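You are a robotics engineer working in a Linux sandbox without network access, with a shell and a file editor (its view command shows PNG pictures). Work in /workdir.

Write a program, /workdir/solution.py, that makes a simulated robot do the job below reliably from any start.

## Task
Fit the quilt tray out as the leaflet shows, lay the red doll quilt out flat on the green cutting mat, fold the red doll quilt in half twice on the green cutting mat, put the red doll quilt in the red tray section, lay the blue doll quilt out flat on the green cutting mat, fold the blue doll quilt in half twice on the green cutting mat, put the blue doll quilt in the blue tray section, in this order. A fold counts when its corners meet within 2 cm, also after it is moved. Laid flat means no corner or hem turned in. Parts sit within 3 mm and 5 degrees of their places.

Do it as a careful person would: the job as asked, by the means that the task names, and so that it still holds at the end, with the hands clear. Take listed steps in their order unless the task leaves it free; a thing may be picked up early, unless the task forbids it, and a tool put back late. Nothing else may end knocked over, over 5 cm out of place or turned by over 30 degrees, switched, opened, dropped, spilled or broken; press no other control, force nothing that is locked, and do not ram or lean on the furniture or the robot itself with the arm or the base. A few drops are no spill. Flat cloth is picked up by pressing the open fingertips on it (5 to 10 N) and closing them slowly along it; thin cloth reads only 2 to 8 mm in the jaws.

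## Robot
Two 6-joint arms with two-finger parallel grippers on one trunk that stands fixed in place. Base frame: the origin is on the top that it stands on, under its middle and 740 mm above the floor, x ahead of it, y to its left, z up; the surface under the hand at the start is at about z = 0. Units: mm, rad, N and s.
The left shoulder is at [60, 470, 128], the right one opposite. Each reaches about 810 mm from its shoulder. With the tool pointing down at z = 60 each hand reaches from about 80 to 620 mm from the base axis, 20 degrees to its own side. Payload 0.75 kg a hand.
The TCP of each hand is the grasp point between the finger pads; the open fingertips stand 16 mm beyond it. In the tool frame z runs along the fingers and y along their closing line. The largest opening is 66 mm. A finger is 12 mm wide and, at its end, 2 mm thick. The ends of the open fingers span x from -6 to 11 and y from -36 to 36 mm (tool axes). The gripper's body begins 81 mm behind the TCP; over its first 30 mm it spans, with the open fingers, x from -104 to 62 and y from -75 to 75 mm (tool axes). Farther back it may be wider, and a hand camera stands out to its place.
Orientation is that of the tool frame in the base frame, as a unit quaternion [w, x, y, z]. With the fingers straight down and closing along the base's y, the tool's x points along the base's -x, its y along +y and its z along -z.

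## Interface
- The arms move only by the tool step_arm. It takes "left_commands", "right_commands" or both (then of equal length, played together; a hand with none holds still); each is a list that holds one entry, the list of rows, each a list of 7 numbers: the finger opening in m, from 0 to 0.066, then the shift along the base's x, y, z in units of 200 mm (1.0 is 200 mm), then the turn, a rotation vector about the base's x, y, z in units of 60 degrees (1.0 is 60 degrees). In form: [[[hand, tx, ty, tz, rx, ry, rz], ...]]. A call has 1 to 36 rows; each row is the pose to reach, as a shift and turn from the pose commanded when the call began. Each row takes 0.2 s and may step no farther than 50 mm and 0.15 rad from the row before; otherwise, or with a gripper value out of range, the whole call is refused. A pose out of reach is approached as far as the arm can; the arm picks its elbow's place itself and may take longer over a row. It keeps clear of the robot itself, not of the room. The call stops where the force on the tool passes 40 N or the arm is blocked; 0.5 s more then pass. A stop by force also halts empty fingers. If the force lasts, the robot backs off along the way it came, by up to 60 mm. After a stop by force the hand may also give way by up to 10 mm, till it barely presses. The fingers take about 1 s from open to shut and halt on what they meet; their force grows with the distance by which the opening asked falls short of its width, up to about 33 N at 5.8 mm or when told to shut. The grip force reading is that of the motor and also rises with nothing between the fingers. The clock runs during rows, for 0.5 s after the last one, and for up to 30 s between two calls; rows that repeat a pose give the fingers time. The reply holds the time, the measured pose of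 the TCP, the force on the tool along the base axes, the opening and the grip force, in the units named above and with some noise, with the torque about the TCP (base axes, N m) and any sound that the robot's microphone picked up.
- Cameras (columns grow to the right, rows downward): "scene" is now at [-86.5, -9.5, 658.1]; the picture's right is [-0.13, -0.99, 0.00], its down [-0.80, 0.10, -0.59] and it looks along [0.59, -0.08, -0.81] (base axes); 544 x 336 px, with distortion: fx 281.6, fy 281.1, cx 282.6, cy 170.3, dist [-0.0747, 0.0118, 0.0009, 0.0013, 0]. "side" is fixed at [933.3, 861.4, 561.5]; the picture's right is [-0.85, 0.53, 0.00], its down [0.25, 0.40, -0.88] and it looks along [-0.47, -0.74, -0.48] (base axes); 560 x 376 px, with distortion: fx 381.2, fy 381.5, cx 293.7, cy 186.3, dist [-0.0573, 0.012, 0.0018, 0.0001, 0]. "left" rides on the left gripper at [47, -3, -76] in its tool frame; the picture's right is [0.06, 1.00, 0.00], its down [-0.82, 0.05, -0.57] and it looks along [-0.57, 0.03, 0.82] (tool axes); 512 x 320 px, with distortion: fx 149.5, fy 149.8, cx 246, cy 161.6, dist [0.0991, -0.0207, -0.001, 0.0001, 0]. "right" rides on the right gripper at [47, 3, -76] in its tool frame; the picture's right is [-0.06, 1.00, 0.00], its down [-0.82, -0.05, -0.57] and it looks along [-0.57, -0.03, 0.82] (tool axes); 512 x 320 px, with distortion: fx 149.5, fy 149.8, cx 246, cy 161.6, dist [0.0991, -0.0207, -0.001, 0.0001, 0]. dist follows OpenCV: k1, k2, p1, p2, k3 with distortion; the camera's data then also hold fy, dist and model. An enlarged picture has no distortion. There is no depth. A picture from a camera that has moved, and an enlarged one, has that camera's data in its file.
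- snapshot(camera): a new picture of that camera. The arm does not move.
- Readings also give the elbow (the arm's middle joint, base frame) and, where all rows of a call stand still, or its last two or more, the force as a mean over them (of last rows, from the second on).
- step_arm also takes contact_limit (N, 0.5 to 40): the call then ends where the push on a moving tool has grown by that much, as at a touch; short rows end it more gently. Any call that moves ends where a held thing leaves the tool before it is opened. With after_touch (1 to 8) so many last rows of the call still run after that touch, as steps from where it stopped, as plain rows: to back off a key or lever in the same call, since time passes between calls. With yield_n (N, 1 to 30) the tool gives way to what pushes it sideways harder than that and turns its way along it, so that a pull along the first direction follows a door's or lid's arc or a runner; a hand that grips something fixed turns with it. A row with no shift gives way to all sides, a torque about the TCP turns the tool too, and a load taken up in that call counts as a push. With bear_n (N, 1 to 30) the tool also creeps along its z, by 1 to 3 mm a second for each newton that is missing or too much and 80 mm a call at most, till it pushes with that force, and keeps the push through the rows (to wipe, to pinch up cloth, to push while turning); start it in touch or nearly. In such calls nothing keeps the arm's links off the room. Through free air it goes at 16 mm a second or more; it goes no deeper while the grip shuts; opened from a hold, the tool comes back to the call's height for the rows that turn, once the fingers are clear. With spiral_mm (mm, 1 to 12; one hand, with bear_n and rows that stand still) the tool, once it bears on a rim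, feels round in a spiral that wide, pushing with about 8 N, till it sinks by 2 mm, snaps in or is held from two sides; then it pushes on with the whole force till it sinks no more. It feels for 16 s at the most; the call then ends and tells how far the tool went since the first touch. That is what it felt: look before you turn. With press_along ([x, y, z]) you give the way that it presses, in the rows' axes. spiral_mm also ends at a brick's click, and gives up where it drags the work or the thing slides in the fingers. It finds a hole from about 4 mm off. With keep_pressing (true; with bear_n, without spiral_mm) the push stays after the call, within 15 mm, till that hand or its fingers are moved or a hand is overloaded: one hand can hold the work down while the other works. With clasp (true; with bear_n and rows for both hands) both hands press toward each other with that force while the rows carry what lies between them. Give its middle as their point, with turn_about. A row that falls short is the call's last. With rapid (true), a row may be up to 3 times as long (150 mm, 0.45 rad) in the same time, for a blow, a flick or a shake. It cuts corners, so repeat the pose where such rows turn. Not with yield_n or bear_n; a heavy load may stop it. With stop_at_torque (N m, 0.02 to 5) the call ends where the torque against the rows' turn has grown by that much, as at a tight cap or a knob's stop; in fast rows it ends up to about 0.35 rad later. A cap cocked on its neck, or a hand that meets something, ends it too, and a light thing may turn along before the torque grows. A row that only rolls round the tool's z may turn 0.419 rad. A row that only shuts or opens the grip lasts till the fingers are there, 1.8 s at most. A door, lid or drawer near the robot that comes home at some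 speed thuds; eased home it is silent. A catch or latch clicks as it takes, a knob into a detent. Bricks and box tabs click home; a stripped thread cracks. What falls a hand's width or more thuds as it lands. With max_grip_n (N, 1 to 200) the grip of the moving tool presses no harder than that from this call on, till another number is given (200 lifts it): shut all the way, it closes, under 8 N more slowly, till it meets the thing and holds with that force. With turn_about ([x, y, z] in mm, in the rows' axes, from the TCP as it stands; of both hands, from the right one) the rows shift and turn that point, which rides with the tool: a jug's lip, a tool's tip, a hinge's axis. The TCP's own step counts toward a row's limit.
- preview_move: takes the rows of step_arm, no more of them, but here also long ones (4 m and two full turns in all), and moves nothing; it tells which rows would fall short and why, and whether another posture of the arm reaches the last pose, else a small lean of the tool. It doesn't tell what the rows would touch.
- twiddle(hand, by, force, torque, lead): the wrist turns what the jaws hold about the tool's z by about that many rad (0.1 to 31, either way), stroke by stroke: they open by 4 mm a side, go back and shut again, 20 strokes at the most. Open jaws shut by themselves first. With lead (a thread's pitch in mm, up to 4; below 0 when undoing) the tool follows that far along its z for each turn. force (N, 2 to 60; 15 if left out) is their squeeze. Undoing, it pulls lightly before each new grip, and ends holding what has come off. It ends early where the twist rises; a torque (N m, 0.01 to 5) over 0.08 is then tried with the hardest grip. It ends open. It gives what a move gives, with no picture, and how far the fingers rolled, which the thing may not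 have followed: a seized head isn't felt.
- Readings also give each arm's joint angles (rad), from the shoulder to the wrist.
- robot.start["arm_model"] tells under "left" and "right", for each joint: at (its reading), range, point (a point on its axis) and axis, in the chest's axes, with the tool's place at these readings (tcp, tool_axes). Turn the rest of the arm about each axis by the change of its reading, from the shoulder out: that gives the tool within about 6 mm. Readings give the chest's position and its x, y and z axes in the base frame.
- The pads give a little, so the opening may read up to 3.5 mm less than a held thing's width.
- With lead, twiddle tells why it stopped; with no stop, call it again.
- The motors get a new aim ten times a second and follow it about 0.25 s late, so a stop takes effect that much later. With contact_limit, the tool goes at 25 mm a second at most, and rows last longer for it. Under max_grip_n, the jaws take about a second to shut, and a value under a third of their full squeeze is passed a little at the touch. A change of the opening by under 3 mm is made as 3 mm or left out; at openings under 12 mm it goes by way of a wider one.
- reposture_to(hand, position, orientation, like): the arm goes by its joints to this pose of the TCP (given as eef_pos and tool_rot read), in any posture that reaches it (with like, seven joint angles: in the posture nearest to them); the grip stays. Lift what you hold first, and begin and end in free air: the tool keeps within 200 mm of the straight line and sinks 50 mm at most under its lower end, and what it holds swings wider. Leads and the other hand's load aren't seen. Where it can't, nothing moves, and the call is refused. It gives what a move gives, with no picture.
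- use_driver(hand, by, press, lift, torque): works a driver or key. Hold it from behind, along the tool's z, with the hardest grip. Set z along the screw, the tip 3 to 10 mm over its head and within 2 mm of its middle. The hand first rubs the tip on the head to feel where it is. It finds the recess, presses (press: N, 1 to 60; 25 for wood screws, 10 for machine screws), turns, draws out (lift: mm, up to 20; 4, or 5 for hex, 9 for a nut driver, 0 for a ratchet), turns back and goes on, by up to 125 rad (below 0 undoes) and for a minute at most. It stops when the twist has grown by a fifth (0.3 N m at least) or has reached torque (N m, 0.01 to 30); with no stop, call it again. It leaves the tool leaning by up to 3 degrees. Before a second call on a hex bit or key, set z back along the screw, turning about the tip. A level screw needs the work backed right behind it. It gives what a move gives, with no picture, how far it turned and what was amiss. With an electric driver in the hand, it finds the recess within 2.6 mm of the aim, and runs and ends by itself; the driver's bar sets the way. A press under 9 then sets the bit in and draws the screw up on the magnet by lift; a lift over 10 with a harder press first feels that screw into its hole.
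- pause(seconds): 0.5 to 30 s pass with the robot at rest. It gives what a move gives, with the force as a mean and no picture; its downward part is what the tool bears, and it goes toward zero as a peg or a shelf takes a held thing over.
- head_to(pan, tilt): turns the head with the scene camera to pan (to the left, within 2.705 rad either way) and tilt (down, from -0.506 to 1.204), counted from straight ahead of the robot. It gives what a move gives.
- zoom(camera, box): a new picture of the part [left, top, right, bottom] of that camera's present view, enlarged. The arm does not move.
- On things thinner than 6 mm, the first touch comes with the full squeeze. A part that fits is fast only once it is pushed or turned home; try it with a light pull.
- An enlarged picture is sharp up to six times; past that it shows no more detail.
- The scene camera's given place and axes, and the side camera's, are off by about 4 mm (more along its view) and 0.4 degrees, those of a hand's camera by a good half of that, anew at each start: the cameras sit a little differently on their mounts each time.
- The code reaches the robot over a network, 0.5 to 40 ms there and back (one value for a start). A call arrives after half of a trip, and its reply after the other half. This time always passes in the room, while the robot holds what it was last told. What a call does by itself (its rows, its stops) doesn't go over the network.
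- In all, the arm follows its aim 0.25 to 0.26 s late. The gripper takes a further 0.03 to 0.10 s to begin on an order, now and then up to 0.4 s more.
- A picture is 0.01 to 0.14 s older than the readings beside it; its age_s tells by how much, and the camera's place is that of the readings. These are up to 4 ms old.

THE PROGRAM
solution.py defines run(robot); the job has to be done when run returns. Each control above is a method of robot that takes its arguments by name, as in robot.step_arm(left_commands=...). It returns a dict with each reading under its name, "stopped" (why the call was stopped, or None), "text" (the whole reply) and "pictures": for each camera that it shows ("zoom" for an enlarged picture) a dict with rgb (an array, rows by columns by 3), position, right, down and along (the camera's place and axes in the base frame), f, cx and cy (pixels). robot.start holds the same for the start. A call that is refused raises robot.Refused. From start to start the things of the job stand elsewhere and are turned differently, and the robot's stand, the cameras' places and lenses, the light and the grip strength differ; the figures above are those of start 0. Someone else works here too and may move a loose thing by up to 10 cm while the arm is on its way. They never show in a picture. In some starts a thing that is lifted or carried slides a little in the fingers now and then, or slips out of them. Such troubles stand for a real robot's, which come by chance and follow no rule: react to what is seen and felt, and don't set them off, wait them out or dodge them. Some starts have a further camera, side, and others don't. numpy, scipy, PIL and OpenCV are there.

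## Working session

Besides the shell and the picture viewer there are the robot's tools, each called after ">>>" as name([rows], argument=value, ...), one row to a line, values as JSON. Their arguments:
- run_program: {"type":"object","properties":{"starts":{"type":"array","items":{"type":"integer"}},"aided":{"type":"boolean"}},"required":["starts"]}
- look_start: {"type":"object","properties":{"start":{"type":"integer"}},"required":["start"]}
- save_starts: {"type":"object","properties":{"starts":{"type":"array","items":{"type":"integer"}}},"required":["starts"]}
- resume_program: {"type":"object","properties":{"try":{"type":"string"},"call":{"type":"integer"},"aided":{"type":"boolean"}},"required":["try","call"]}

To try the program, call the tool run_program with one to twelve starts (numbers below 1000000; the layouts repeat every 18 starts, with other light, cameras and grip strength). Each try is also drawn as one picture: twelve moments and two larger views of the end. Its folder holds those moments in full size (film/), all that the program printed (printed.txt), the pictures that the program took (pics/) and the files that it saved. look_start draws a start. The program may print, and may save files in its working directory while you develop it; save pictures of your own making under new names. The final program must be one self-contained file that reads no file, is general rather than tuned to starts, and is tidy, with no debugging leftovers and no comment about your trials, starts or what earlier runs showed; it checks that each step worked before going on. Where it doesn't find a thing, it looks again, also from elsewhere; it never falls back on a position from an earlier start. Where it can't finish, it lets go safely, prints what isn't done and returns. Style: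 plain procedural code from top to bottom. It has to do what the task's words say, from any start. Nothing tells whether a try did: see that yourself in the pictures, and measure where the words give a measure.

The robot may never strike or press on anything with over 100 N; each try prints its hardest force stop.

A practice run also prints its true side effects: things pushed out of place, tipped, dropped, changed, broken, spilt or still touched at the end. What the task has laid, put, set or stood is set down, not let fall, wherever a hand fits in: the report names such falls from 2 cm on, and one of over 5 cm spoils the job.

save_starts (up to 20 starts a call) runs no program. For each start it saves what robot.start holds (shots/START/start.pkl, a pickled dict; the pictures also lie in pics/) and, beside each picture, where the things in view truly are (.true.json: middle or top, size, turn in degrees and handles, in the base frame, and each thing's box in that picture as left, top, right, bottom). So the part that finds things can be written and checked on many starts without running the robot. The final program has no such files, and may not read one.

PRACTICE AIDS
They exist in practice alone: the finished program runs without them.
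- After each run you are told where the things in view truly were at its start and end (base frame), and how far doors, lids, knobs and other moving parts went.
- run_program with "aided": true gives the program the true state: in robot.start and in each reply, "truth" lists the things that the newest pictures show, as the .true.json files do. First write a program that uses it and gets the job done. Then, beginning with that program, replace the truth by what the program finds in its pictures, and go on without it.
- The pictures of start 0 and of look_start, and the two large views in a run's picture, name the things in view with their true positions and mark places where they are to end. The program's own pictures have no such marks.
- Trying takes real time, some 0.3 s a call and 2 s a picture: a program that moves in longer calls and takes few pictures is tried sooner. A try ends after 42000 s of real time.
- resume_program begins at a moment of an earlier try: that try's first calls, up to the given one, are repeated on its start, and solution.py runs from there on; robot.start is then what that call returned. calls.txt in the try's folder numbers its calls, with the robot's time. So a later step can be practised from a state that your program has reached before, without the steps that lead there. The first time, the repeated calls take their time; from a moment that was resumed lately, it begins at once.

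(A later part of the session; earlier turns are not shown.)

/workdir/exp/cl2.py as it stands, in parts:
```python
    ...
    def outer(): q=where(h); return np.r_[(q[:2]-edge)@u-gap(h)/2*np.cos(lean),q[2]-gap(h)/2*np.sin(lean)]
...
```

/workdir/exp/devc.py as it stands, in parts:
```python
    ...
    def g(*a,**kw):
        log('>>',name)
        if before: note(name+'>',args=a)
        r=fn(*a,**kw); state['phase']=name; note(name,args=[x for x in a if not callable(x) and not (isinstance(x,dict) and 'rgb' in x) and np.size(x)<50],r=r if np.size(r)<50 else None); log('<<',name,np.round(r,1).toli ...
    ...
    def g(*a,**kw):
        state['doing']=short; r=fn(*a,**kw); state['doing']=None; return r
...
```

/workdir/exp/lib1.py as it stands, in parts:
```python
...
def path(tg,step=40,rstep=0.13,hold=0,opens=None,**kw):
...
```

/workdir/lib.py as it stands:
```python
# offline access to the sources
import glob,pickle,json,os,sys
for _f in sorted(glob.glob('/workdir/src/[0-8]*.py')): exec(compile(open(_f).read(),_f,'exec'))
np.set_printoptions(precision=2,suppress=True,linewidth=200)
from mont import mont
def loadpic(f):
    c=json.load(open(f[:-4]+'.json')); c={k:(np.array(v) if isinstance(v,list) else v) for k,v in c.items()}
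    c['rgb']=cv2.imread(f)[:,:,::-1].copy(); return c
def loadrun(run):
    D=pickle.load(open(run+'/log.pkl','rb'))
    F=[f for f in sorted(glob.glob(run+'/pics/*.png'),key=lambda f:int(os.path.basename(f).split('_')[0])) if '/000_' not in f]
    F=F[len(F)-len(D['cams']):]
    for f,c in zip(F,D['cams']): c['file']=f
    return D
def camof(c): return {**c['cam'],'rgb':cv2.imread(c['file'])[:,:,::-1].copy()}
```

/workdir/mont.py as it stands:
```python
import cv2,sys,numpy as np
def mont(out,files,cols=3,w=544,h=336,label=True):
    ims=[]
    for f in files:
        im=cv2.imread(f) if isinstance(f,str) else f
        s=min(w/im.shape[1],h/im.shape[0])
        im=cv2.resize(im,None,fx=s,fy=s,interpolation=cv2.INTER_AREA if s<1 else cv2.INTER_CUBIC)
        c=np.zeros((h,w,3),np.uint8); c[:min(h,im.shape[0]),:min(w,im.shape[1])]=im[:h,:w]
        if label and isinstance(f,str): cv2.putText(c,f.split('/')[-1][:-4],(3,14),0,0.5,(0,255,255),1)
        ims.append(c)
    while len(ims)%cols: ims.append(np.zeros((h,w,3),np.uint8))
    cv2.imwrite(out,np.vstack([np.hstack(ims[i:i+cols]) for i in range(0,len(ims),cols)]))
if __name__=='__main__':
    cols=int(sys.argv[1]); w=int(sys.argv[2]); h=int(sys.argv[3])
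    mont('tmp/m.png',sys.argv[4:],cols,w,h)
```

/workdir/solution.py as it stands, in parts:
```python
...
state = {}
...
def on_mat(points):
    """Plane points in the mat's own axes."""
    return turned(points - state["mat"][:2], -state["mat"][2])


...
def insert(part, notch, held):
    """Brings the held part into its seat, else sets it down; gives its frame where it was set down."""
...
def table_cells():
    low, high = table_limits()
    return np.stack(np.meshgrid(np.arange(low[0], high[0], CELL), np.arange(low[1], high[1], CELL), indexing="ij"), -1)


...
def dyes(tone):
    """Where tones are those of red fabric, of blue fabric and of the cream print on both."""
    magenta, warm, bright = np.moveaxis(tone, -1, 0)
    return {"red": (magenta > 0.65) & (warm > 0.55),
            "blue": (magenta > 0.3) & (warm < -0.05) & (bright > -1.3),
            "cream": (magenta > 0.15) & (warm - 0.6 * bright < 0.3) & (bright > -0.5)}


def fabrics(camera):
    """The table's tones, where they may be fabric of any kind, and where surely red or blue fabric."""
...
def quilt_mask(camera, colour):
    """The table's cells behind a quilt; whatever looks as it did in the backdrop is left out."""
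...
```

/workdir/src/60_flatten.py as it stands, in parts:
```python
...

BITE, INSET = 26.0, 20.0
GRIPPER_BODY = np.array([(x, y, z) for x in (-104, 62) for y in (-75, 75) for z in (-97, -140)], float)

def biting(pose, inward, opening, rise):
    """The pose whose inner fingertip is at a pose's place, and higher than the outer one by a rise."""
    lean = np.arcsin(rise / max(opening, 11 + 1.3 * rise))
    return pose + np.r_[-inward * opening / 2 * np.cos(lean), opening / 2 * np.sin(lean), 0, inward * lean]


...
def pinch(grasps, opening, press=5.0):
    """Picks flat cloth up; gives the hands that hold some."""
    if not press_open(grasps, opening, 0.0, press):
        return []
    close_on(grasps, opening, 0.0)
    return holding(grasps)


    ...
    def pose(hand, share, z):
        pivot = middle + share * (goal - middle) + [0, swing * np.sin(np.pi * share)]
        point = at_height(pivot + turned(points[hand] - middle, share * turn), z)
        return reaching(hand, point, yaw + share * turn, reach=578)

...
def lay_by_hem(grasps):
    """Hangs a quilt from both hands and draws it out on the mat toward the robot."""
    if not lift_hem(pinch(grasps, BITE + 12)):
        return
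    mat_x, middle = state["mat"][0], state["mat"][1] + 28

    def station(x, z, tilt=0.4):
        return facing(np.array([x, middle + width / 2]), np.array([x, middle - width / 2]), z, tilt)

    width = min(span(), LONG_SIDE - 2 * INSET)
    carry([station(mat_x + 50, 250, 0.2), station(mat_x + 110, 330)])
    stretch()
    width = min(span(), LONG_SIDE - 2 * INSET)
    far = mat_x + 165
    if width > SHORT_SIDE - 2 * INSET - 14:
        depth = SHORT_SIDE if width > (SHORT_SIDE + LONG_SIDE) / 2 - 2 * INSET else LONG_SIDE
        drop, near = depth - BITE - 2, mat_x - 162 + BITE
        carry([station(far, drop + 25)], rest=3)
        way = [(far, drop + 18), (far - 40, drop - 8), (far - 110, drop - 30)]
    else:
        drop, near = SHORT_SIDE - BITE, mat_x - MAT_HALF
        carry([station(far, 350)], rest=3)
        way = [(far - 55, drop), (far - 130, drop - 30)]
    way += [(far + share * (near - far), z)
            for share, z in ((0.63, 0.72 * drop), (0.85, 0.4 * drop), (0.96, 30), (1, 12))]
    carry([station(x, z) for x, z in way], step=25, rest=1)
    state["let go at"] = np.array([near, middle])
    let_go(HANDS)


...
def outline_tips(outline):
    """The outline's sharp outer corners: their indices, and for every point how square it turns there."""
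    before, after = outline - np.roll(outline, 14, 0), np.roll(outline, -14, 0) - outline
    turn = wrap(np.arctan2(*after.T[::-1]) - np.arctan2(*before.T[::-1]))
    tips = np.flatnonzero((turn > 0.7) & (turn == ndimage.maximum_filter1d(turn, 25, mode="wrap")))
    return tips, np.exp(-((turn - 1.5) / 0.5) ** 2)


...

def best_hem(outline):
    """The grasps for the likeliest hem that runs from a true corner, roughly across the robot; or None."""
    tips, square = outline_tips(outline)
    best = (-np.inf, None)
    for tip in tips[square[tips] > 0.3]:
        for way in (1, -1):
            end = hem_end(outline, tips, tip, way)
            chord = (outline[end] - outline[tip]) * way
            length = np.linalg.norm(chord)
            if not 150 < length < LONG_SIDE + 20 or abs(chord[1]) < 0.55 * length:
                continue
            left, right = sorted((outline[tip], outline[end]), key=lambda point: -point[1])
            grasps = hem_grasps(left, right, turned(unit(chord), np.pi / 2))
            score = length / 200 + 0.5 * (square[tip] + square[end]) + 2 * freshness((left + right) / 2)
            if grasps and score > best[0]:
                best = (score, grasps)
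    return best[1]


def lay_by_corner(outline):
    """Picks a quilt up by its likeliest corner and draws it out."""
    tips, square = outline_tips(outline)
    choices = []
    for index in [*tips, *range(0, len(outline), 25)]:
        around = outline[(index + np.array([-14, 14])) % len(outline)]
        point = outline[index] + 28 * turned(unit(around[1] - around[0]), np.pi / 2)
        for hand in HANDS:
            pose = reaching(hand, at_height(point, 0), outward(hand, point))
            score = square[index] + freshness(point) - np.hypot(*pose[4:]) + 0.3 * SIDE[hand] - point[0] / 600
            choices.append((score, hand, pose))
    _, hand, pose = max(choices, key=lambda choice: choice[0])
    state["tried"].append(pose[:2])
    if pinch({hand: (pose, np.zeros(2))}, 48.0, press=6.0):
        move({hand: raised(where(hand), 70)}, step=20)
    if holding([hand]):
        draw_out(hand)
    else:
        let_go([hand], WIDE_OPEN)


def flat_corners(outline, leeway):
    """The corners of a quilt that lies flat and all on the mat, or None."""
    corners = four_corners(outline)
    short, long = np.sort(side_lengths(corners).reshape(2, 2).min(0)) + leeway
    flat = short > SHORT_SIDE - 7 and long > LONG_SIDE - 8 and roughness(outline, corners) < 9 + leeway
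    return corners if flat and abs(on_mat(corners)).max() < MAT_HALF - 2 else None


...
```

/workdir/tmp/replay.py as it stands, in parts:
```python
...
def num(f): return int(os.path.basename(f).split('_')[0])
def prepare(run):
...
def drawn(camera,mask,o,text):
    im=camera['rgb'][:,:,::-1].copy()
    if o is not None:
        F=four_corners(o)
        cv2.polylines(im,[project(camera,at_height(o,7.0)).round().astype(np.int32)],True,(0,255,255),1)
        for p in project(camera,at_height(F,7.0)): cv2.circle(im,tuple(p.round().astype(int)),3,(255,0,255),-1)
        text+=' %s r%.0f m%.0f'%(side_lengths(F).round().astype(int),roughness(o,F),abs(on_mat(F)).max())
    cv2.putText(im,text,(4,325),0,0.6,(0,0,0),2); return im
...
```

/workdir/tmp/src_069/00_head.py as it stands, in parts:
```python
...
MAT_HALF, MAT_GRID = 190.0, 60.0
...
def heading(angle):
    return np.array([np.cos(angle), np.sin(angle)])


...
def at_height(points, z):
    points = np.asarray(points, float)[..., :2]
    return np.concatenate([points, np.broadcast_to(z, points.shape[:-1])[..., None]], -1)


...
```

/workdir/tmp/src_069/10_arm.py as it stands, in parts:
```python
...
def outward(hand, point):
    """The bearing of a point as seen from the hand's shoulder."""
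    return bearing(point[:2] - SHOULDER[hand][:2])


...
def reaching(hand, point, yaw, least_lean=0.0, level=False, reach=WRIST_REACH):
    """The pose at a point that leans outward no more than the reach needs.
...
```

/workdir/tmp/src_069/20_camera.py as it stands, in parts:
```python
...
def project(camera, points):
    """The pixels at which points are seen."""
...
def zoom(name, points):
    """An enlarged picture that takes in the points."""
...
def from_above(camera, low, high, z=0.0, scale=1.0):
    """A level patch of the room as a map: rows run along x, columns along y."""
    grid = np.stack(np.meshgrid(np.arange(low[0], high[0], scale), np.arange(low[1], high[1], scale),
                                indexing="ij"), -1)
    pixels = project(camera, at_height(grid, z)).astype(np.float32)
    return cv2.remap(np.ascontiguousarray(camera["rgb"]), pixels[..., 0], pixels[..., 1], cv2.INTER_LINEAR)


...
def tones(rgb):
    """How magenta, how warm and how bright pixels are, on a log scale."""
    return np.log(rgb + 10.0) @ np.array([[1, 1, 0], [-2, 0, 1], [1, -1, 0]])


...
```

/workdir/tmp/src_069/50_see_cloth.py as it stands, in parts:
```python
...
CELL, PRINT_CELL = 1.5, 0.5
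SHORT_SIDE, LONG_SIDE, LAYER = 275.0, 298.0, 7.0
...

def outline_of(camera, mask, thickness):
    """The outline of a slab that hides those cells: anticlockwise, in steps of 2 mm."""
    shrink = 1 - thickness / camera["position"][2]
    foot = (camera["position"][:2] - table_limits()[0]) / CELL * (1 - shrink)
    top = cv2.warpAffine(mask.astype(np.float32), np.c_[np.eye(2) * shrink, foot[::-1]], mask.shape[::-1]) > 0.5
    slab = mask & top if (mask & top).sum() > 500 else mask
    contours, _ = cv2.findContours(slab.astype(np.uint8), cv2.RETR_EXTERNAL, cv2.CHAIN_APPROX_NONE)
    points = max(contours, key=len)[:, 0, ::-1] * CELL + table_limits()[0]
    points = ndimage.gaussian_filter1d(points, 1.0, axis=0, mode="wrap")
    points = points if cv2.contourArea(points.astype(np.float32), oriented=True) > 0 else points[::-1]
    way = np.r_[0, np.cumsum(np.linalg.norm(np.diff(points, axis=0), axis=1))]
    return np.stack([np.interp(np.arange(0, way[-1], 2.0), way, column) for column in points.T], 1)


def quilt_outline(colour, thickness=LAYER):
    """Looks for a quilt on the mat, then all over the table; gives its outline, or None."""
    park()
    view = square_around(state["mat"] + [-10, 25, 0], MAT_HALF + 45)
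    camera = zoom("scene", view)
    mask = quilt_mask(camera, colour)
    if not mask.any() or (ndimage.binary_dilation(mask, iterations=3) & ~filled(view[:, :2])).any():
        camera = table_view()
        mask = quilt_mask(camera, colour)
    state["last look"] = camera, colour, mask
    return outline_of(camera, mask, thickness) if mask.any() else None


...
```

View /workdir/tmp/m.png

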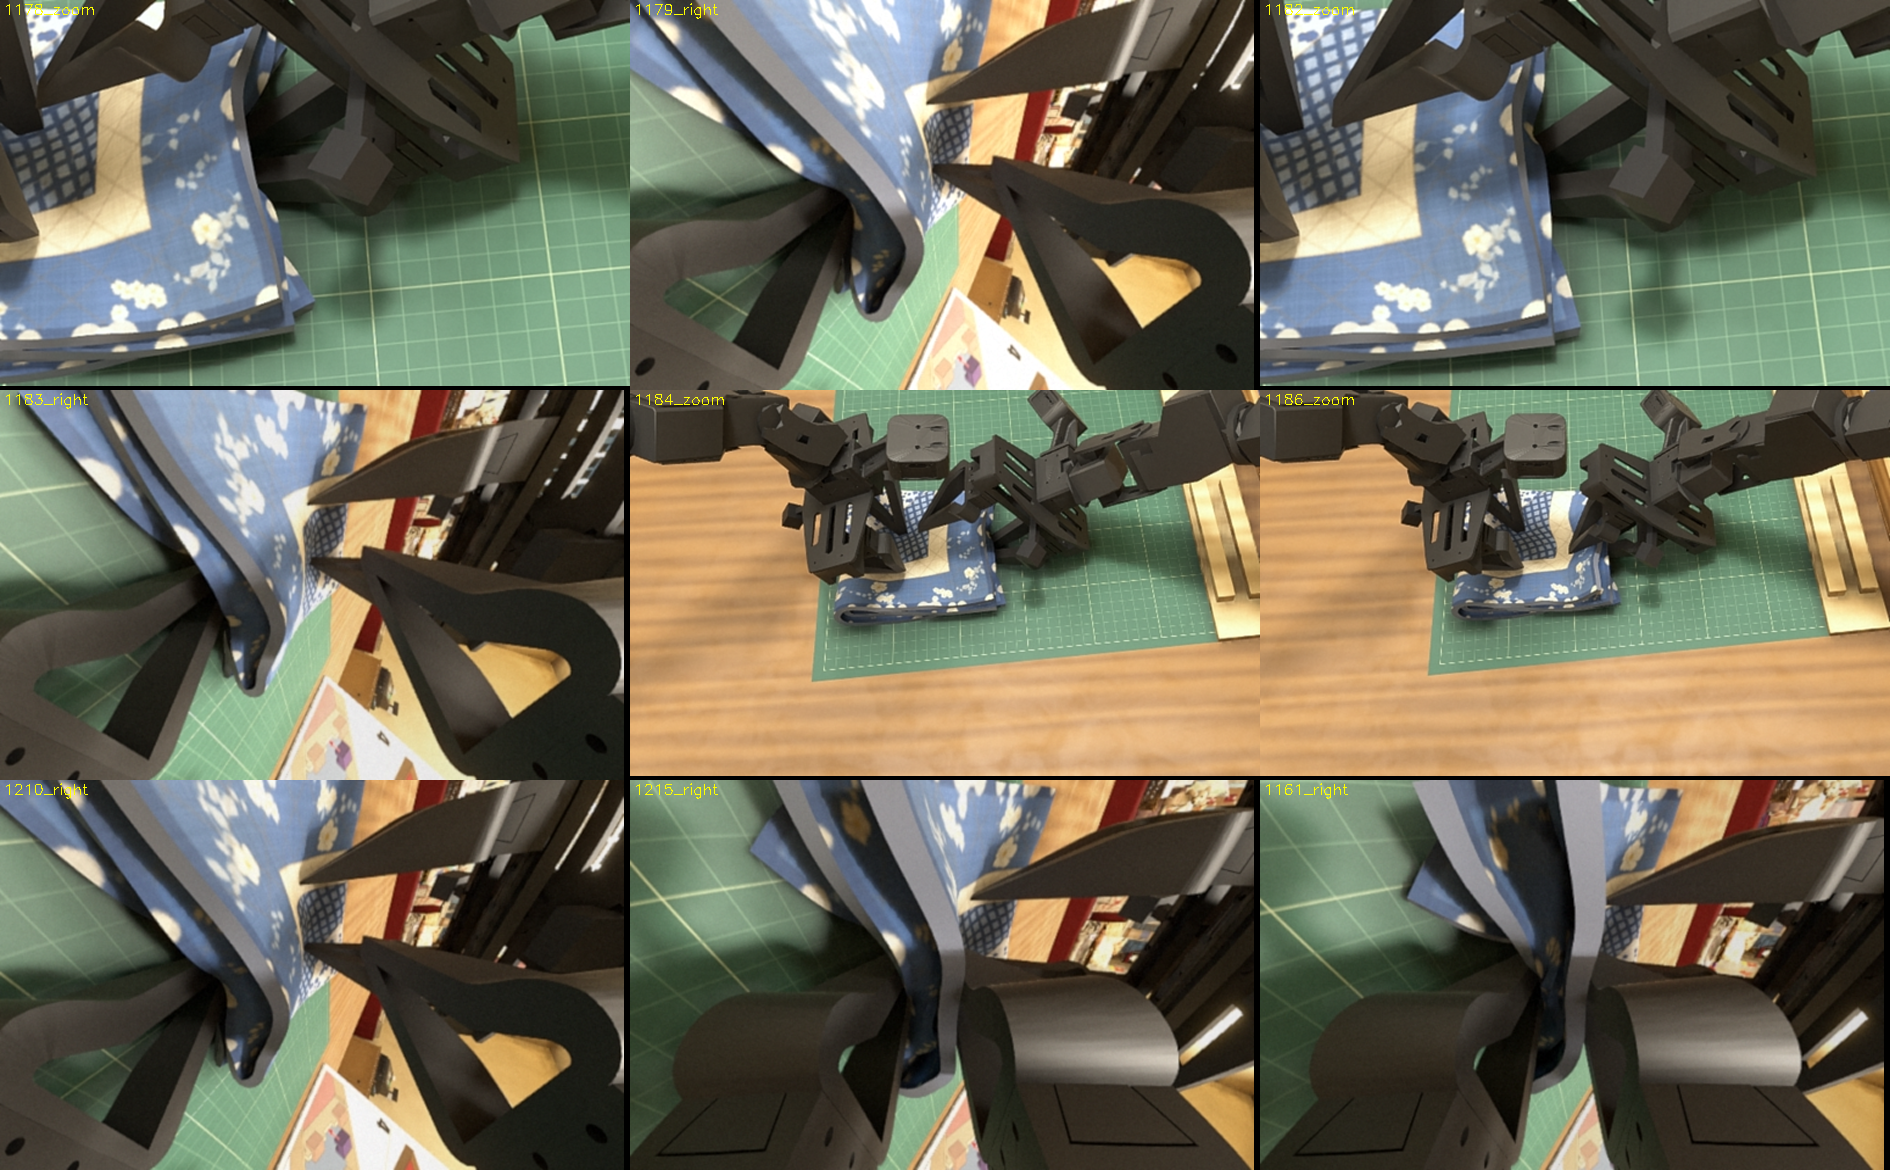

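```bash
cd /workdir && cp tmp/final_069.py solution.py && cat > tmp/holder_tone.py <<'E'
import sys; sys.path.insert(0,'/workdir'); sys.path.insert(0,'/workdir/tmp')
from replay import *
for run in sorted(glob.glob('runs/06[239]_*')):
    cam,looks,back,Z=prepare(run)
    c=on_mat(table_cells()); fx=state['fixtures']; sel=fx&(abs(c[...,0])<170)&(c[...,1]<0)&(c[...,1]>-185)
    if not sel.any(): print(run,'none',back); continue
    e=np.percentile(c[sel][:,1],95)
    tone,fabric,dyed=fabrics(cam(looks[0][0])); h=(abs(c[...,0])<165)&(c[...,1]<e-10)&(c[...,1]>e-50)
    d=dyes(tone); t=tone[h]
    # cream of the quilts
    cr=[]
    for f,_ in looks[3:12]:
        C=cam(f); T,_,_=fabrics(C); m=ndimage.binary_erosion(quilt_mask(C,'red'),iterations=3); cr.append(T[m&ndimage.binary_erosion(dyes(T)['cream'],iterations=2)])
    cr=np.vstack(cr)
    print(run[5:],'edge %.0f'%e,'holder',np.median(t,0),'sd',t.std(0),'as cream %.2f red %.2f'%(d['cream'][h].mean(),d['red'][h].mean()),'| cream',np.median(cr,0) if len(cr) else None,cr.std(0) if len(cr) else None)
E
python3 tmp/holder_tone.py
```

```text
062_start65 edge -151 holder [0.19 0.36 0.34] sd [0.03 0.13 0.17] as cream 0.71 red 0.00 | cream [0.39 0.11 0.37] [0.02 0.04 0.03]
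062_start66 edge -168 holder [0.24 0.53 0.36] sd [0.02 0.08 0.16] as cream 0.45 red 0.00 | cream [0.37 0.16 0.5 ] [0.02 0.04 0.02]
062_start67 edge -168 holder [0.19 0.31 0.35] sd [0.05 0.15 0.15] as cream 0.49 red 0.00 | cream [0.32 0.1  0.36] [0.06 0.07 0.01]
062_start68 edge -166 holder [0.2  0.45 0.33] sd [0.02 0.1  0.15] as cream 0.65 red 0.00 | cream [0.33 0.2  0.39] [0.03 0.07 0.02]
062_start69 edge -149 holder [0.19 0.45 0.34] sd [0.07 0.17 0.23] as cream 0.50 red 0.00 | cream [0.39 0.09 0.46] [0.03 0.04 0.02]
062_start70 edge -157 holder [0.26 0.58 0.39] sd [0.02 0.07 0.18] as cream 0.36 red 0.00 | cream [0.4  0.31 0.48] [0.02 0.03 0.03]
062_start71 edge -151 holder [0.15 0.47 0.35] sd [0.06 0.11 0.16] as cream 0.22 red 0.00 | cream [0.47 0.04 0.4 ] [0.03 0.04 0.01]
062_start72 edge -167 holder [0.18 0.49 0.35] sd [0.04 0.09 0.16] as cream 0.52 red 0.00 | cream [0.33 0.11 0.48] [0.03 0.03 0.01]
062_start73 edge -166 holder [0.23 0.52 0.37] sd [0.02 0.09 0.17] as cream 0.51 red 0.00 | cream [0.37 0.2  0.45] [0.02 0.03 0.02]
062_start74 edge -156 holder [0.24 0.54 0.4 ] sd [0.02 0.08 0.17] as cream 0.48 red 0.00 | cream [0.39 0.27 0.48] [0.02 0.03 0.02]
062_start75 edge -160 holder [0.22 0.47 0.39] sd [0.04 0.12 0.2 ] as cream 0.65 red 0.00 | cream [0.39 0.23 0.44] [0.03 0.03 0.02]
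062_start76 edge -159 holder [0.22 0.28 0.28] sd [0.06 0.14 0.13] as cream 0.68 red 0.00 | cream [0.39 0.08 0.28] [0.02 0.02 0.01]
063_start77 edge -166 holder [0.22 0.44 0.32] sd [0.02 0.11 0.16] as cream 0.63 red 0.00 | cream [0.33 0.23 0.36] [0.02 0.04 0.01]
063_start78 edge -149 holder [0.24 0.5  0.37] sd [0.02 0.1  0.17] as cream 0.55 red 0.00 | cream [0.4  0.13 0.49] [0.03 0.04 0.01]
063_start79 edge -166 holder [0.21 0.33 0.37] sd [0.06 0.14 0.15] as cream 0.60 red 0.00 | cream [0.39 0.11 0.37] [0.03 0.03 0.01]
063_start80 edge -168 holder [0.24 0.53 0.36] sd [0.02 0.09 0.17] as cream 0.45 red 0.00 | cream [0.38 0.16 0.5 ] [0.02 0.04 0.01]
063_start81 edge -156 holder [0.17 0.47 0.32] sd [0.04 0.1  0.16] as cream 0.51 red 0.00 | cream [0.29 0.12 0.44] [0.02 0.04 0.02]
063_start82 edge -167 holder [0.26 0.59 0.36] sd [0.02 0.06 0.16] as cream 0.23 red 0.00 | cream [0.35 0.26 0.57] [0.02 0.03 0.02]
063_start83 edge -151 holder [0.24 0.3  0.29] sd [0.06 0.15 0.14] as cream 0.71 red 0.00 | cream [0.4  0.11 0.29] [0.03 0.04 0.02]
runs/063_start84 none runs/063_start84/pics/370_zoom.png
063_start85 edge -168 holder [0.24 0.27 0.32] sd [0.06 0.16 0.13] as cream 0.73 red 0.00 | cream [0.38 0.09 0.32] [0.04 0.04 0.01]
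063_start86 edge -167 holder [0.23 0.53 0.36] sd [0.02 0.09 0.17] as cream 0.47 red 0.00 | cream [0.37 0.16 0.5 ] [0.02 0.03 0.01]
063_start87 edge -148 holder [0.2  0.32 0.33] sd [0.08 0.16 0.22] as cream 0.66 red 0.00 | cream [0.39 0.05 0.39] [0.05 0.07 0.01]
063_start88 edge -155 holder [0.21 0.51 0.39] sd [0.03 0.1  0.18] as cream 0.57 red 0.00 | cream [0.31 0.18 0.52] [0.01 0.04 0.02]
069_start100 edge -166 holder [0.22 0.41 0.35] sd [0.02 0.11 0.15] as cream 0.70 red 0.00 | cream [0.41 0.09 0.42] [0.03 0.05 0.02]
069_start89 edge -152 holder [0.26 0.59 0.37] sd [0.02 0.07 0.18] as cream 0.28 red 0.00 | cream [0.36 0.24 0.56] [0.01 0.04 0.02]
069_start90 edge -166 holder [0.21 0.32 0.34] sd [0.03 0.14 0.15] as cream 0.77 red 0.00 | cream [0.32 0.12 0.37] [0.05 0.07 0.01]
069_start91 edge -167 holder [0.23 0.53 0.37] sd [0.02 0.08 0.16] as cream 0.47 red 0.00 | cream [0.37 0.21 0.46] [0.02 0.03 0.02]
069_start92 edge -156 holder [0.22 0.39 0.34] sd [0.04 0.12 0.14] as cream 0.75 red 0.00 | cream [0.37 0.16 0.37] [0.04 0.04 0.01]
069_start93 edge -158 holder [0.22 0.51 0.36] sd [0.04 0.11 0.19] as cream 0.49 red 0.00 | cream [0.39 0.14 0.48] [0.03 0.04 0.01]
069_start94 edge -160 holder [0.23 0.49 0.32] sd [0.02 0.1  0.17] as cream 0.50 red 0.00 | cream [0.42 0.15 0.41] [0.03 0.05 0.02]
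069_start95 edge -166 holder [0.27 0.61 0.4 ] sd [0.02 0.06 0.17] as cream 0.24 red 0.00 | cream [0.36 0.3  0.61] [0.01 0.03 0.04]
069_start96 edge -140 holder [0.2  0.48 0.38] sd [0.03 0.1  0.16] as cream 0.64 red 0.00 | cream [0.36 0.11 0.5 ] [0.03 0.03 0.01]
069_start97 edge -168 holder [0.25 0.59 0.32] sd [0.02 0.06 0.16] as cream 0.22 red 0.00 | cream [0.34 0.2  0.55] [0.01 0.04 0.02]
069_start98 edge -167 holder [0.26 0.59 0.34] sd [0.02 0.07 0.17] as cream 0.25 red 0.00 | cream [0.34 0.23 0.51] [0.02 0.05 0.04]
069_start99 edge -155 holder [0.2  0.48 0.37] sd [0.03 0.1  0.16] as cream 0.62 red 0.00 | cream [0.32 0.1  0.5 ] [0.02 0.03 0.02]
```

```bash
cd /workdir && cat > tmp/holder_grasps.py <<'E'
import sys; sys.path.insert(0,'/workdir'); sys.path.insert(0,'/workdir/tmp')
from lib import *
tot=0; near=[]
for run in sorted(glob.glob('runs/06[23]_*')):
    D=loadrun(run); state.clear(); state.update(D['state'])
    c=on_mat(table_cells()); sel=state['fixtures']&(abs(c[...,0])<200)&(c[...,1]<-105)&(c[...,1]>-210)
    edge=np.percentile(np.r_[-190,c[sel][:,1]],98)
    lo=state['mat'][:2]+[-200,-240]; hi=state['mat'][:2]+[220,-110]
    m=lambda cc:(tones(from_above(camof(cc),lo,hi,8.0,1.0).astype(np.float32)))[...,2].astype(np.float32)
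    L=[cc for cc in D['cams'] if 'outline' in cc]; a=m(L[0]); last=(0,0)
    for cc,nx in zip(L,L[1:]):
        r=cv2.matchTemplate(m(nx),a[25:-25,35:-35],cv2.TM_CCOEFF_NORMED); i=np.unravel_index(r.argmax(),r.shape); now=(i[0]-25,i[1]-35)
        moved=np.hypot(now[0]-last[0],now[1]-last[1])>3; last=now
        d=None
        if 'grasps' in cc and 'fold' not in nx['tag']:
            tot+=1; g=min(cc['grasps'],key=lambda p:p[1]); cl=heading(g[3]+np.pi/2)
            if len(cc['grasps'])==2:
                s=np.sign(cl@(cc['outline'].mean(0)-g[:2])); pts=[g[:2],g[:2]-s*38*cl]
            else: pts=[g[:2]+24*cl,g[:2]-24*cl]
            d=min(on_mat(p)[1] for p in pts)-edge
            if d<20: near.append(round(d))
        if moved: print(run,cc['n'],nx['tag'],now,'edge %.0f'%edge,'finger room',d,os.path.basename(cc['file']),os.path.basename(nx['file']))
print(tot,sorted(near))
E
python3 tmp/holder_grasps.py
```

```text
runs/062_start72 311 blue lay_by_hem (np.int64(0), np.int64(9)) edge -167 finger room -10.774103602211312 354_zoom.png 373_zoom.png
runs/063_start80 448 blue lay_by_hem (np.int64(-14), np.int64(6)) edge -168 finger room -2.9684677482370034 498_zoom.png 513_zoom.png
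515 [-54, -13, -11, -3, 2, 4, 7, 8, 8, 13, 13, 14, 17, 17, 17, 20]
```

```bash
cd /workdir && python3 - <<'E'
p='src/50_see_cloth.py'; s=open(p).read()
s=s.replace('''def outline_of(camera, mask, thickness):''','''def holder_side(beyond):
    """The table's cells along the mat's right edge, where the holder lies, from so far beyond the mat's middle on."""
    ahead, aside = np.moveaxis(on_mat(table_cells()), -1, 0)
    return (abs(ahead) < MAT_HALF + 10) & (-aside > beyond) & (-aside < MAT_HALF + 20)


def note_holder(camera):
    """Renews the backdrop round the holder, which may have been nudged, unless a quilt lies near it."""
    (tone, fabric, dyed), strip = fabrics(camera), holder_side(105)
    if not ndimage.binary_opening((dyed["red"] | dyed["blue"]) & holder_side(75), iterations=2).any():
        state["backdrop"][strip] = tone[strip]
        state["fixtures"][strip] = ndimage.binary_dilation(fabric, iterations=3)[strip]


def finger_limit():
    """The mat's y, to the right of which a fingertip would come down on the holder and drag it."""
    holder = on_mat(table_cells()[state["fixtures"] & holder_side(105)])
    return np.percentile(np.r_[-MAT_HALF, holder[:, 1]], 98) + 12


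def outline_of(camera, mask, thickness):''')
s=s.replace('''    camera = zoom("scene", view)
    mask = quilt_mask(camera, colour)
''','''    camera = zoom("scene", view)
    note_holder(camera)
    mask = quilt_mask(camera, colour)
''')
open(p,'w').write(s)
p='src/60_flatten.py'; s=open(p).read()
s=s.replace('''def best_hem(outline):
    """The grasps for the likeliest hem that runs from a true corner, roughly across the robot; or None."""
    tips, square = outline_tips(outline)
    best = (-np.inf, None)
''','''def rightmost_finger(pose, inward, opening):
    """The mat's y of the fingertip that comes down farther to the right."""
    middle = biting(pose, inward, opening, 0.0)[:2]
    return on_mat(middle + np.outer((-0.5, 0.5), opening * heading(pose[3] + np.pi / 2)))[:, 1].min()


def best_hem(outline):
    """The grasps for the likeliest hem that runs from a true corner, roughly across the robot; or None."""
    (tips, square), limit = outline_tips(outline), finger_limit()
    best = (-np.inf, None)
''')
s=s.replace('''            if grasps and score > best[0]:
''','''            if grasps and score > best[0] and rightmost_finger(*grasps["right"], HEM_OPENING) > limit:
''')
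s=s.replace('''BITE, INSET = 26.0, 20.0
''','''BITE, INSET, HEM_OPENING, CORNER_OPENING = 26.0, 20.0, 38.0, 48.0
''')
s=s.replace("pinch(grasps, BITE + 12)","pinch(grasps, HEM_OPENING)")
s=s.replace('''    """Picks a quilt up by its likeliest corner and draws it out."""
    tips, square = outline_tips(outline)
''','''    """Picks a quilt up by its likeliest corner, off the holder if it can, and draws it out."""
    (tips, square), limit = outline_tips(outline), finger_limit()
''')
s=s.replace('''            choices.append((score, hand, pose))
''','''            choices.append((score - 3 * (rightmost_finger(pose, np.zeros(2), CORNER_OPENING) < limit), hand, pose))
''')
s=s.replace('''    if pinch({hand: (pose, np.zeros(2))}, 48.0, press=6.0):''','''    if pinch({hand: (pose, np.zeros(2))}, CORNER_OPENING, press=6.0):''')
open(p,'w').write(s)
E
grep -n "48\.0\|48," src/60_flatten.py
cat > tmp/replay2.py <<'E'
import sys; sys.path.insert(0,'/workdir'); sys.path.insert(0,'/workdir/tmp')
from replay import *
cam,looks,back,Z=prepare(sys.argv[1]); ims=[]; state['tried']=[]
for f,g in looks:
    c=cam(f); b=state['backdrop'].copy(); note_holder(c); up=not np.array_equal(b,state['backdrop'])
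    if num(f) in map(int,sys.argv[3:]):
        m=quilt_mask(c,sys.argv[2]); o=outline_of(c,m,LAYER) if m.any() else None
        ims.append(drawn(c,m,o,'%d %s L%.0f %s'%(num(f),'U'*up,finger_limit(),'FLAT'*(flat_corners(o,0) is not None))))
        gr=best_hem(o)
        for h in gr or []: cv2.circle(ims[-1],tuple(project(c,gr[h][0][:3]).round().astype(int)),5,(0,0,255),-1)
mont('tmp/m.png',ims,3,620,380)
E
python3 tmp/replay2.py runs/069_start94 blue 555 565 581 601 635 698 731 777 828 890 963 1025
```

```text
4:BITE, INSET, HEM_OPENING, CORNER_OPENING = 26.0, 20.0, 38.0, 48.0
331:    state["opening"]["right"] = 48.0
334:    shut_along({"right": [where("right")] * 9}, np.linspace(48, 0, 9))
370:    if pinch({"left": (reaching("left", at_height(point, 0), outward("left", point)), np.zeros(2))}, 48.0, press=6.0):
```

View /workdir/tmp/m.png

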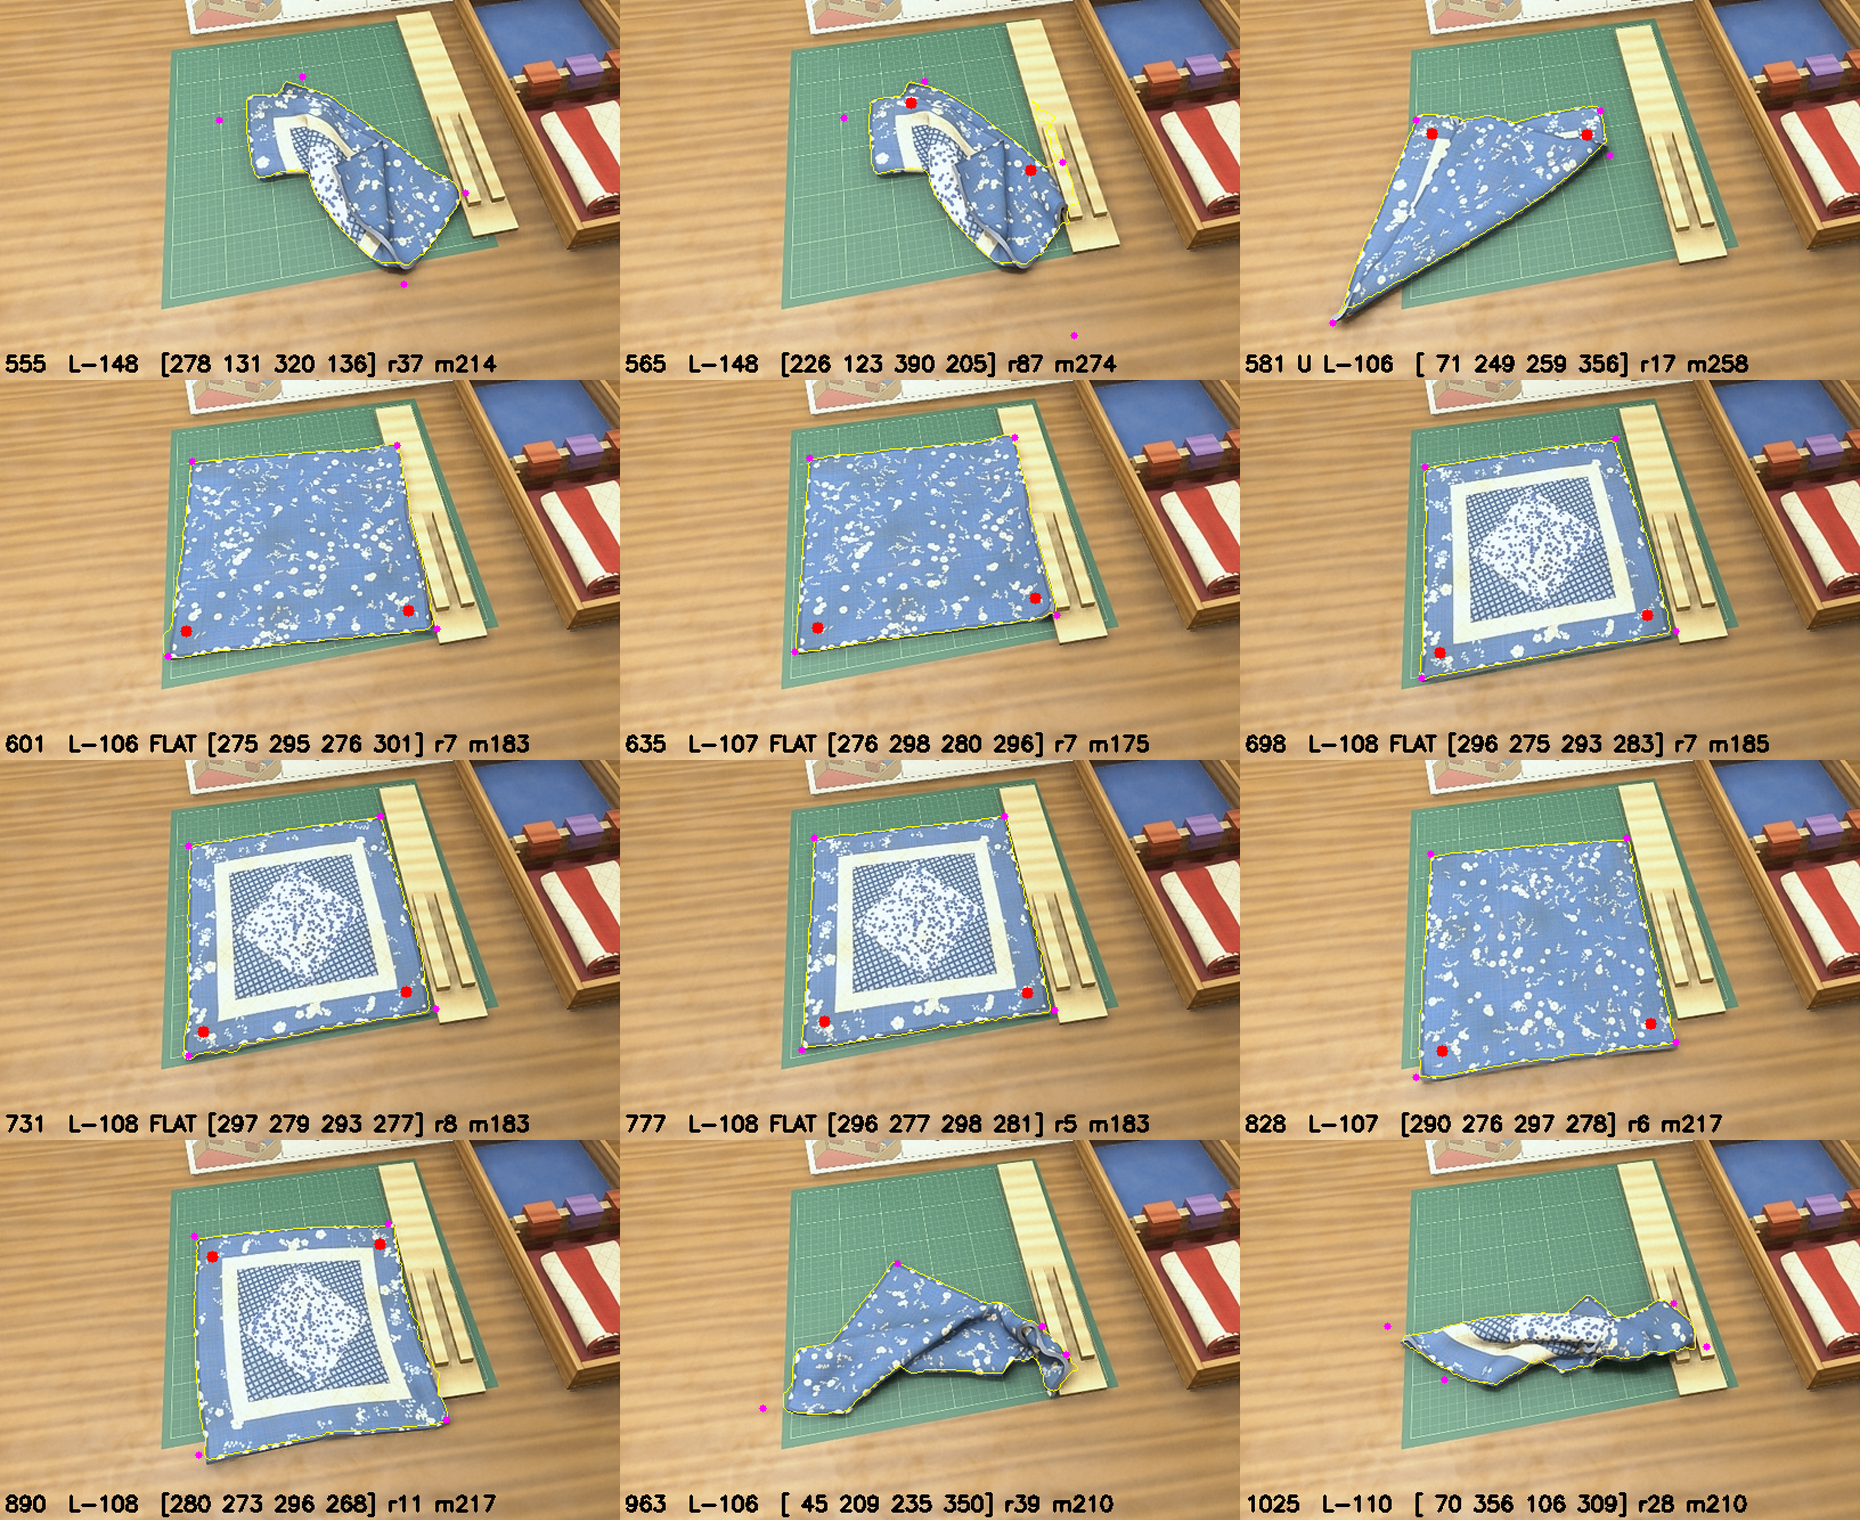

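```bash
cd /workdir && python3 - <<'E'
p='src/60_flatten.py'; s=open(p).read()
s=s.replace('CORNER_OPENING','TUFT_OPENING')
s=s.replace('''state["opening"]["right"] = 48.0''','''state["opening"]["right"] = TUFT_OPENING''').replace("np.linspace(48, 0, 9)","np.linspace(TUFT_OPENING, 0, 9)")
s=s.replace('''    if pinch({"left": (reaching("left", at_height(point, 0), outward("left", point)), np.zeros(2))}, 48.0, press=6.0):
''','''    pose = reaching("left", at_height(point, 0), outward("left", point))
    if pinch({"left": (pose, np.zeros(2))}, TUFT_OPENING, press=6.0):
''')
open(p,'w').write(s)
E
cat > tmp/regress.py <<'E'
import sys; sys.path.insert(0,'/workdir'); sys.path.insert(0,'/workdir/tmp')
from replay import *
import lib,copy
for run in sorted(glob.glob(sys.argv[1])):
    cam,looks,back,Z=prepare(run); state['tried']=[]
    if '84' in run or '90' in run: continue
    old=(state['backdrop'].copy(),state['fixtures'].copy()); new=(old[0].copy(),old[1].copy())
    diffs=[];lims=[];ref=0;ups=0;fl=[]
    for f,g in looks:
        c=cam(f); state['backdrop'],state['fixtures']=new; b=new[0].copy(); note_holder(c); ups+=not np.array_equal(b,new[0]); lims.append(finger_limit())
        best=None
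        for col in ('red','blue'):
            m=quilt_mask(c,col)
            if m.any() and (best is None or (m&(abs(on_mat(table_cells())).max(-1)<190)).sum()>best[0]): best=((m&(abs(on_mat(table_cells())).max(-1)<190)).sum(),col,m)
        if best is None: continue
        _,col,m=best; o=outline_of(c,m,LAYER); h1=best_hem(o)
        fl_=lib.finger_limit; lib.finger_limit=lambda:-999; h0=best_hem(o); lib.finger_limit=fl_
        ref+=(h0 is not None) and (h1 is None or not np.allclose(h0['right'][0],h1['right'][0]))
        state['backdrop'],state['fixtures']=old; m0=quilt_mask(c,col); d=(m^m0).sum()*CELL**2
        if d>60: diffs.append((num(f),int((m&~m0).sum()*CELL**2),int((m0&~m).sum()*CELL**2)))
        a,b=flat_corners(outline_of(c,m0,LAYER),0) is not None if m0.any() else False,flat_corners(o,0) is not None
        if a!=b: fl.append((num(f),a,b))
    print(run[5:],len(looks),'updates',ups,'limit %.0f..%.0f'%(min(lims),max(lims)),'refused',ref,'mask +/-',diffs[:6],'flat',fl,flush=True)
E
(timeout 560 python3 tmp/regress.py 'runs/069_*' > tmp/reg1.txt 2>&1 &  timeout 560 python3 tmp/regress.py 'runs/06[23]_*' > tmp/reg2.txt 2>&1; wait); cat tmp/reg1.txt tmp/reg2.txt
```

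```text
069_start100 63 updates 17 limit -122..-121 refused 3 mask +/- [(206, 83, 0)] flat []
069_start89 82 updates 23 limit -141..-139 refused 1 mask +/- [] flat []
069_start91 54 updates 10 limit -156..-156 refused 1 mask +/- [] flat []
069_start92 75 updates 21 limit -145..-131 refused 1 mask +/- [(487, 85, 0), (672, 99, 0), (1210, 443, 0)] flat []
069_start93 45 updates 13 limit -146..-146 refused 0 mask +/- [] flat []
069_start94 71 updates 30 limit -148..-94 refused 6 mask +/- [(601, 0, 10485), (635, 0, 9024), (698, 0, 3440), (715, 0, 11259), (731, 0, 8255), (760, 0, 4232)] flat [(601, False, True), (635, False, True), (698, False, True), (731, False, True), (777, False, True)]
069_start95 45 updates 14 limit -155..-153 refused 1 mask +/- [] flat []
069_start96 41 updates 12 limit -128..-127 refused 1 mask +/- [(256, 40, 63), (383, 112, 20), (415, 45, 18), (644, 6, 285)] flat []
069_start97 18 updates 6 limit -156..-112 refused 0 mask +/- [] flat []
069_start98 45 updates 10 limit -156..-155 refused 0 mask +/- [] flat []
069_start99 33 updates 8 limit -140..-137 refused 1 mask +/- [] flat []
062_start65 24 updates 10 limit -138..-138 refused 0 mask +/- [] flat []
062_start66 26 updates 8 limit -156..-155 refused 1 mask +/- [] flat []
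062_start67 54 updates 12 limit -160..-156 refused 0 mask +/- [] flat []
062_start68 26 updates 8 limit -156..-154 refused 0 mask +/- [] flat []
062_start69 26 updates 11 limit -135..-135 refused 0 mask +/- [] flat []
062_start70 29 updates 7 limit -145..-144 refused 0 mask +/- [] flat []
062_start71 34 updates 13 limit -139..-139 refused 0 mask +/- [(409, 74, 29)] flat []
062_start72 22 updates 6 limit -155..-148 refused 1 mask +/- [] flat []
062_start73 18 updates 6 limit -122..-120 refused 1 mask +/- [] flat []
062_start74 21 updates 8 limit -144..-144 refused 0 mask +/- [] flat []
062_start75 20 updates 7 limit -148..-146 refused 0 mask +/- [] flat []
062_start76 25 updates 7 limit -148..-145 refused 0 mask +/- [] flat []
063_start77 51 updates 20 limit -160..-156 refused 0 mask +/- [] flat []
063_start78 41 updates 13 limit -137..-137 refused 0 mask +/- [(737, 67, 33)] flat []
063_start79 23 updates 9 limit -156..-156 refused 0 mask +/- [] flat []
063_start80 29 updates 11 limit -129..-120 refused 2 mask +/- [] flat []
063_start81 30 updates 10 limit -144..-143 refused 0 mask +/- [(270, 24, 47)] flat []
063_start82 23 updates 8 limit -156..-154 refused 0 mask +/- [] flat []
063_start83 29 updates 10 limit -140..-136 refused 1 mask +/- [(257, 4806, 0)] flat []
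063_start85 23 updates 8 limit -156..-127 refused 0 mask +/- [] flat []
063_start86 30 updates 9 limit -155..-155 refused 0 mask +/- [] flat []
063_start87 71 updates 15 limit -134..-132 refused 2 mask +/- [(623, 90, 4)] flat []
063_start88 75 updates 16 limit -143..-143 refused 1 mask +/- [] flat []
```

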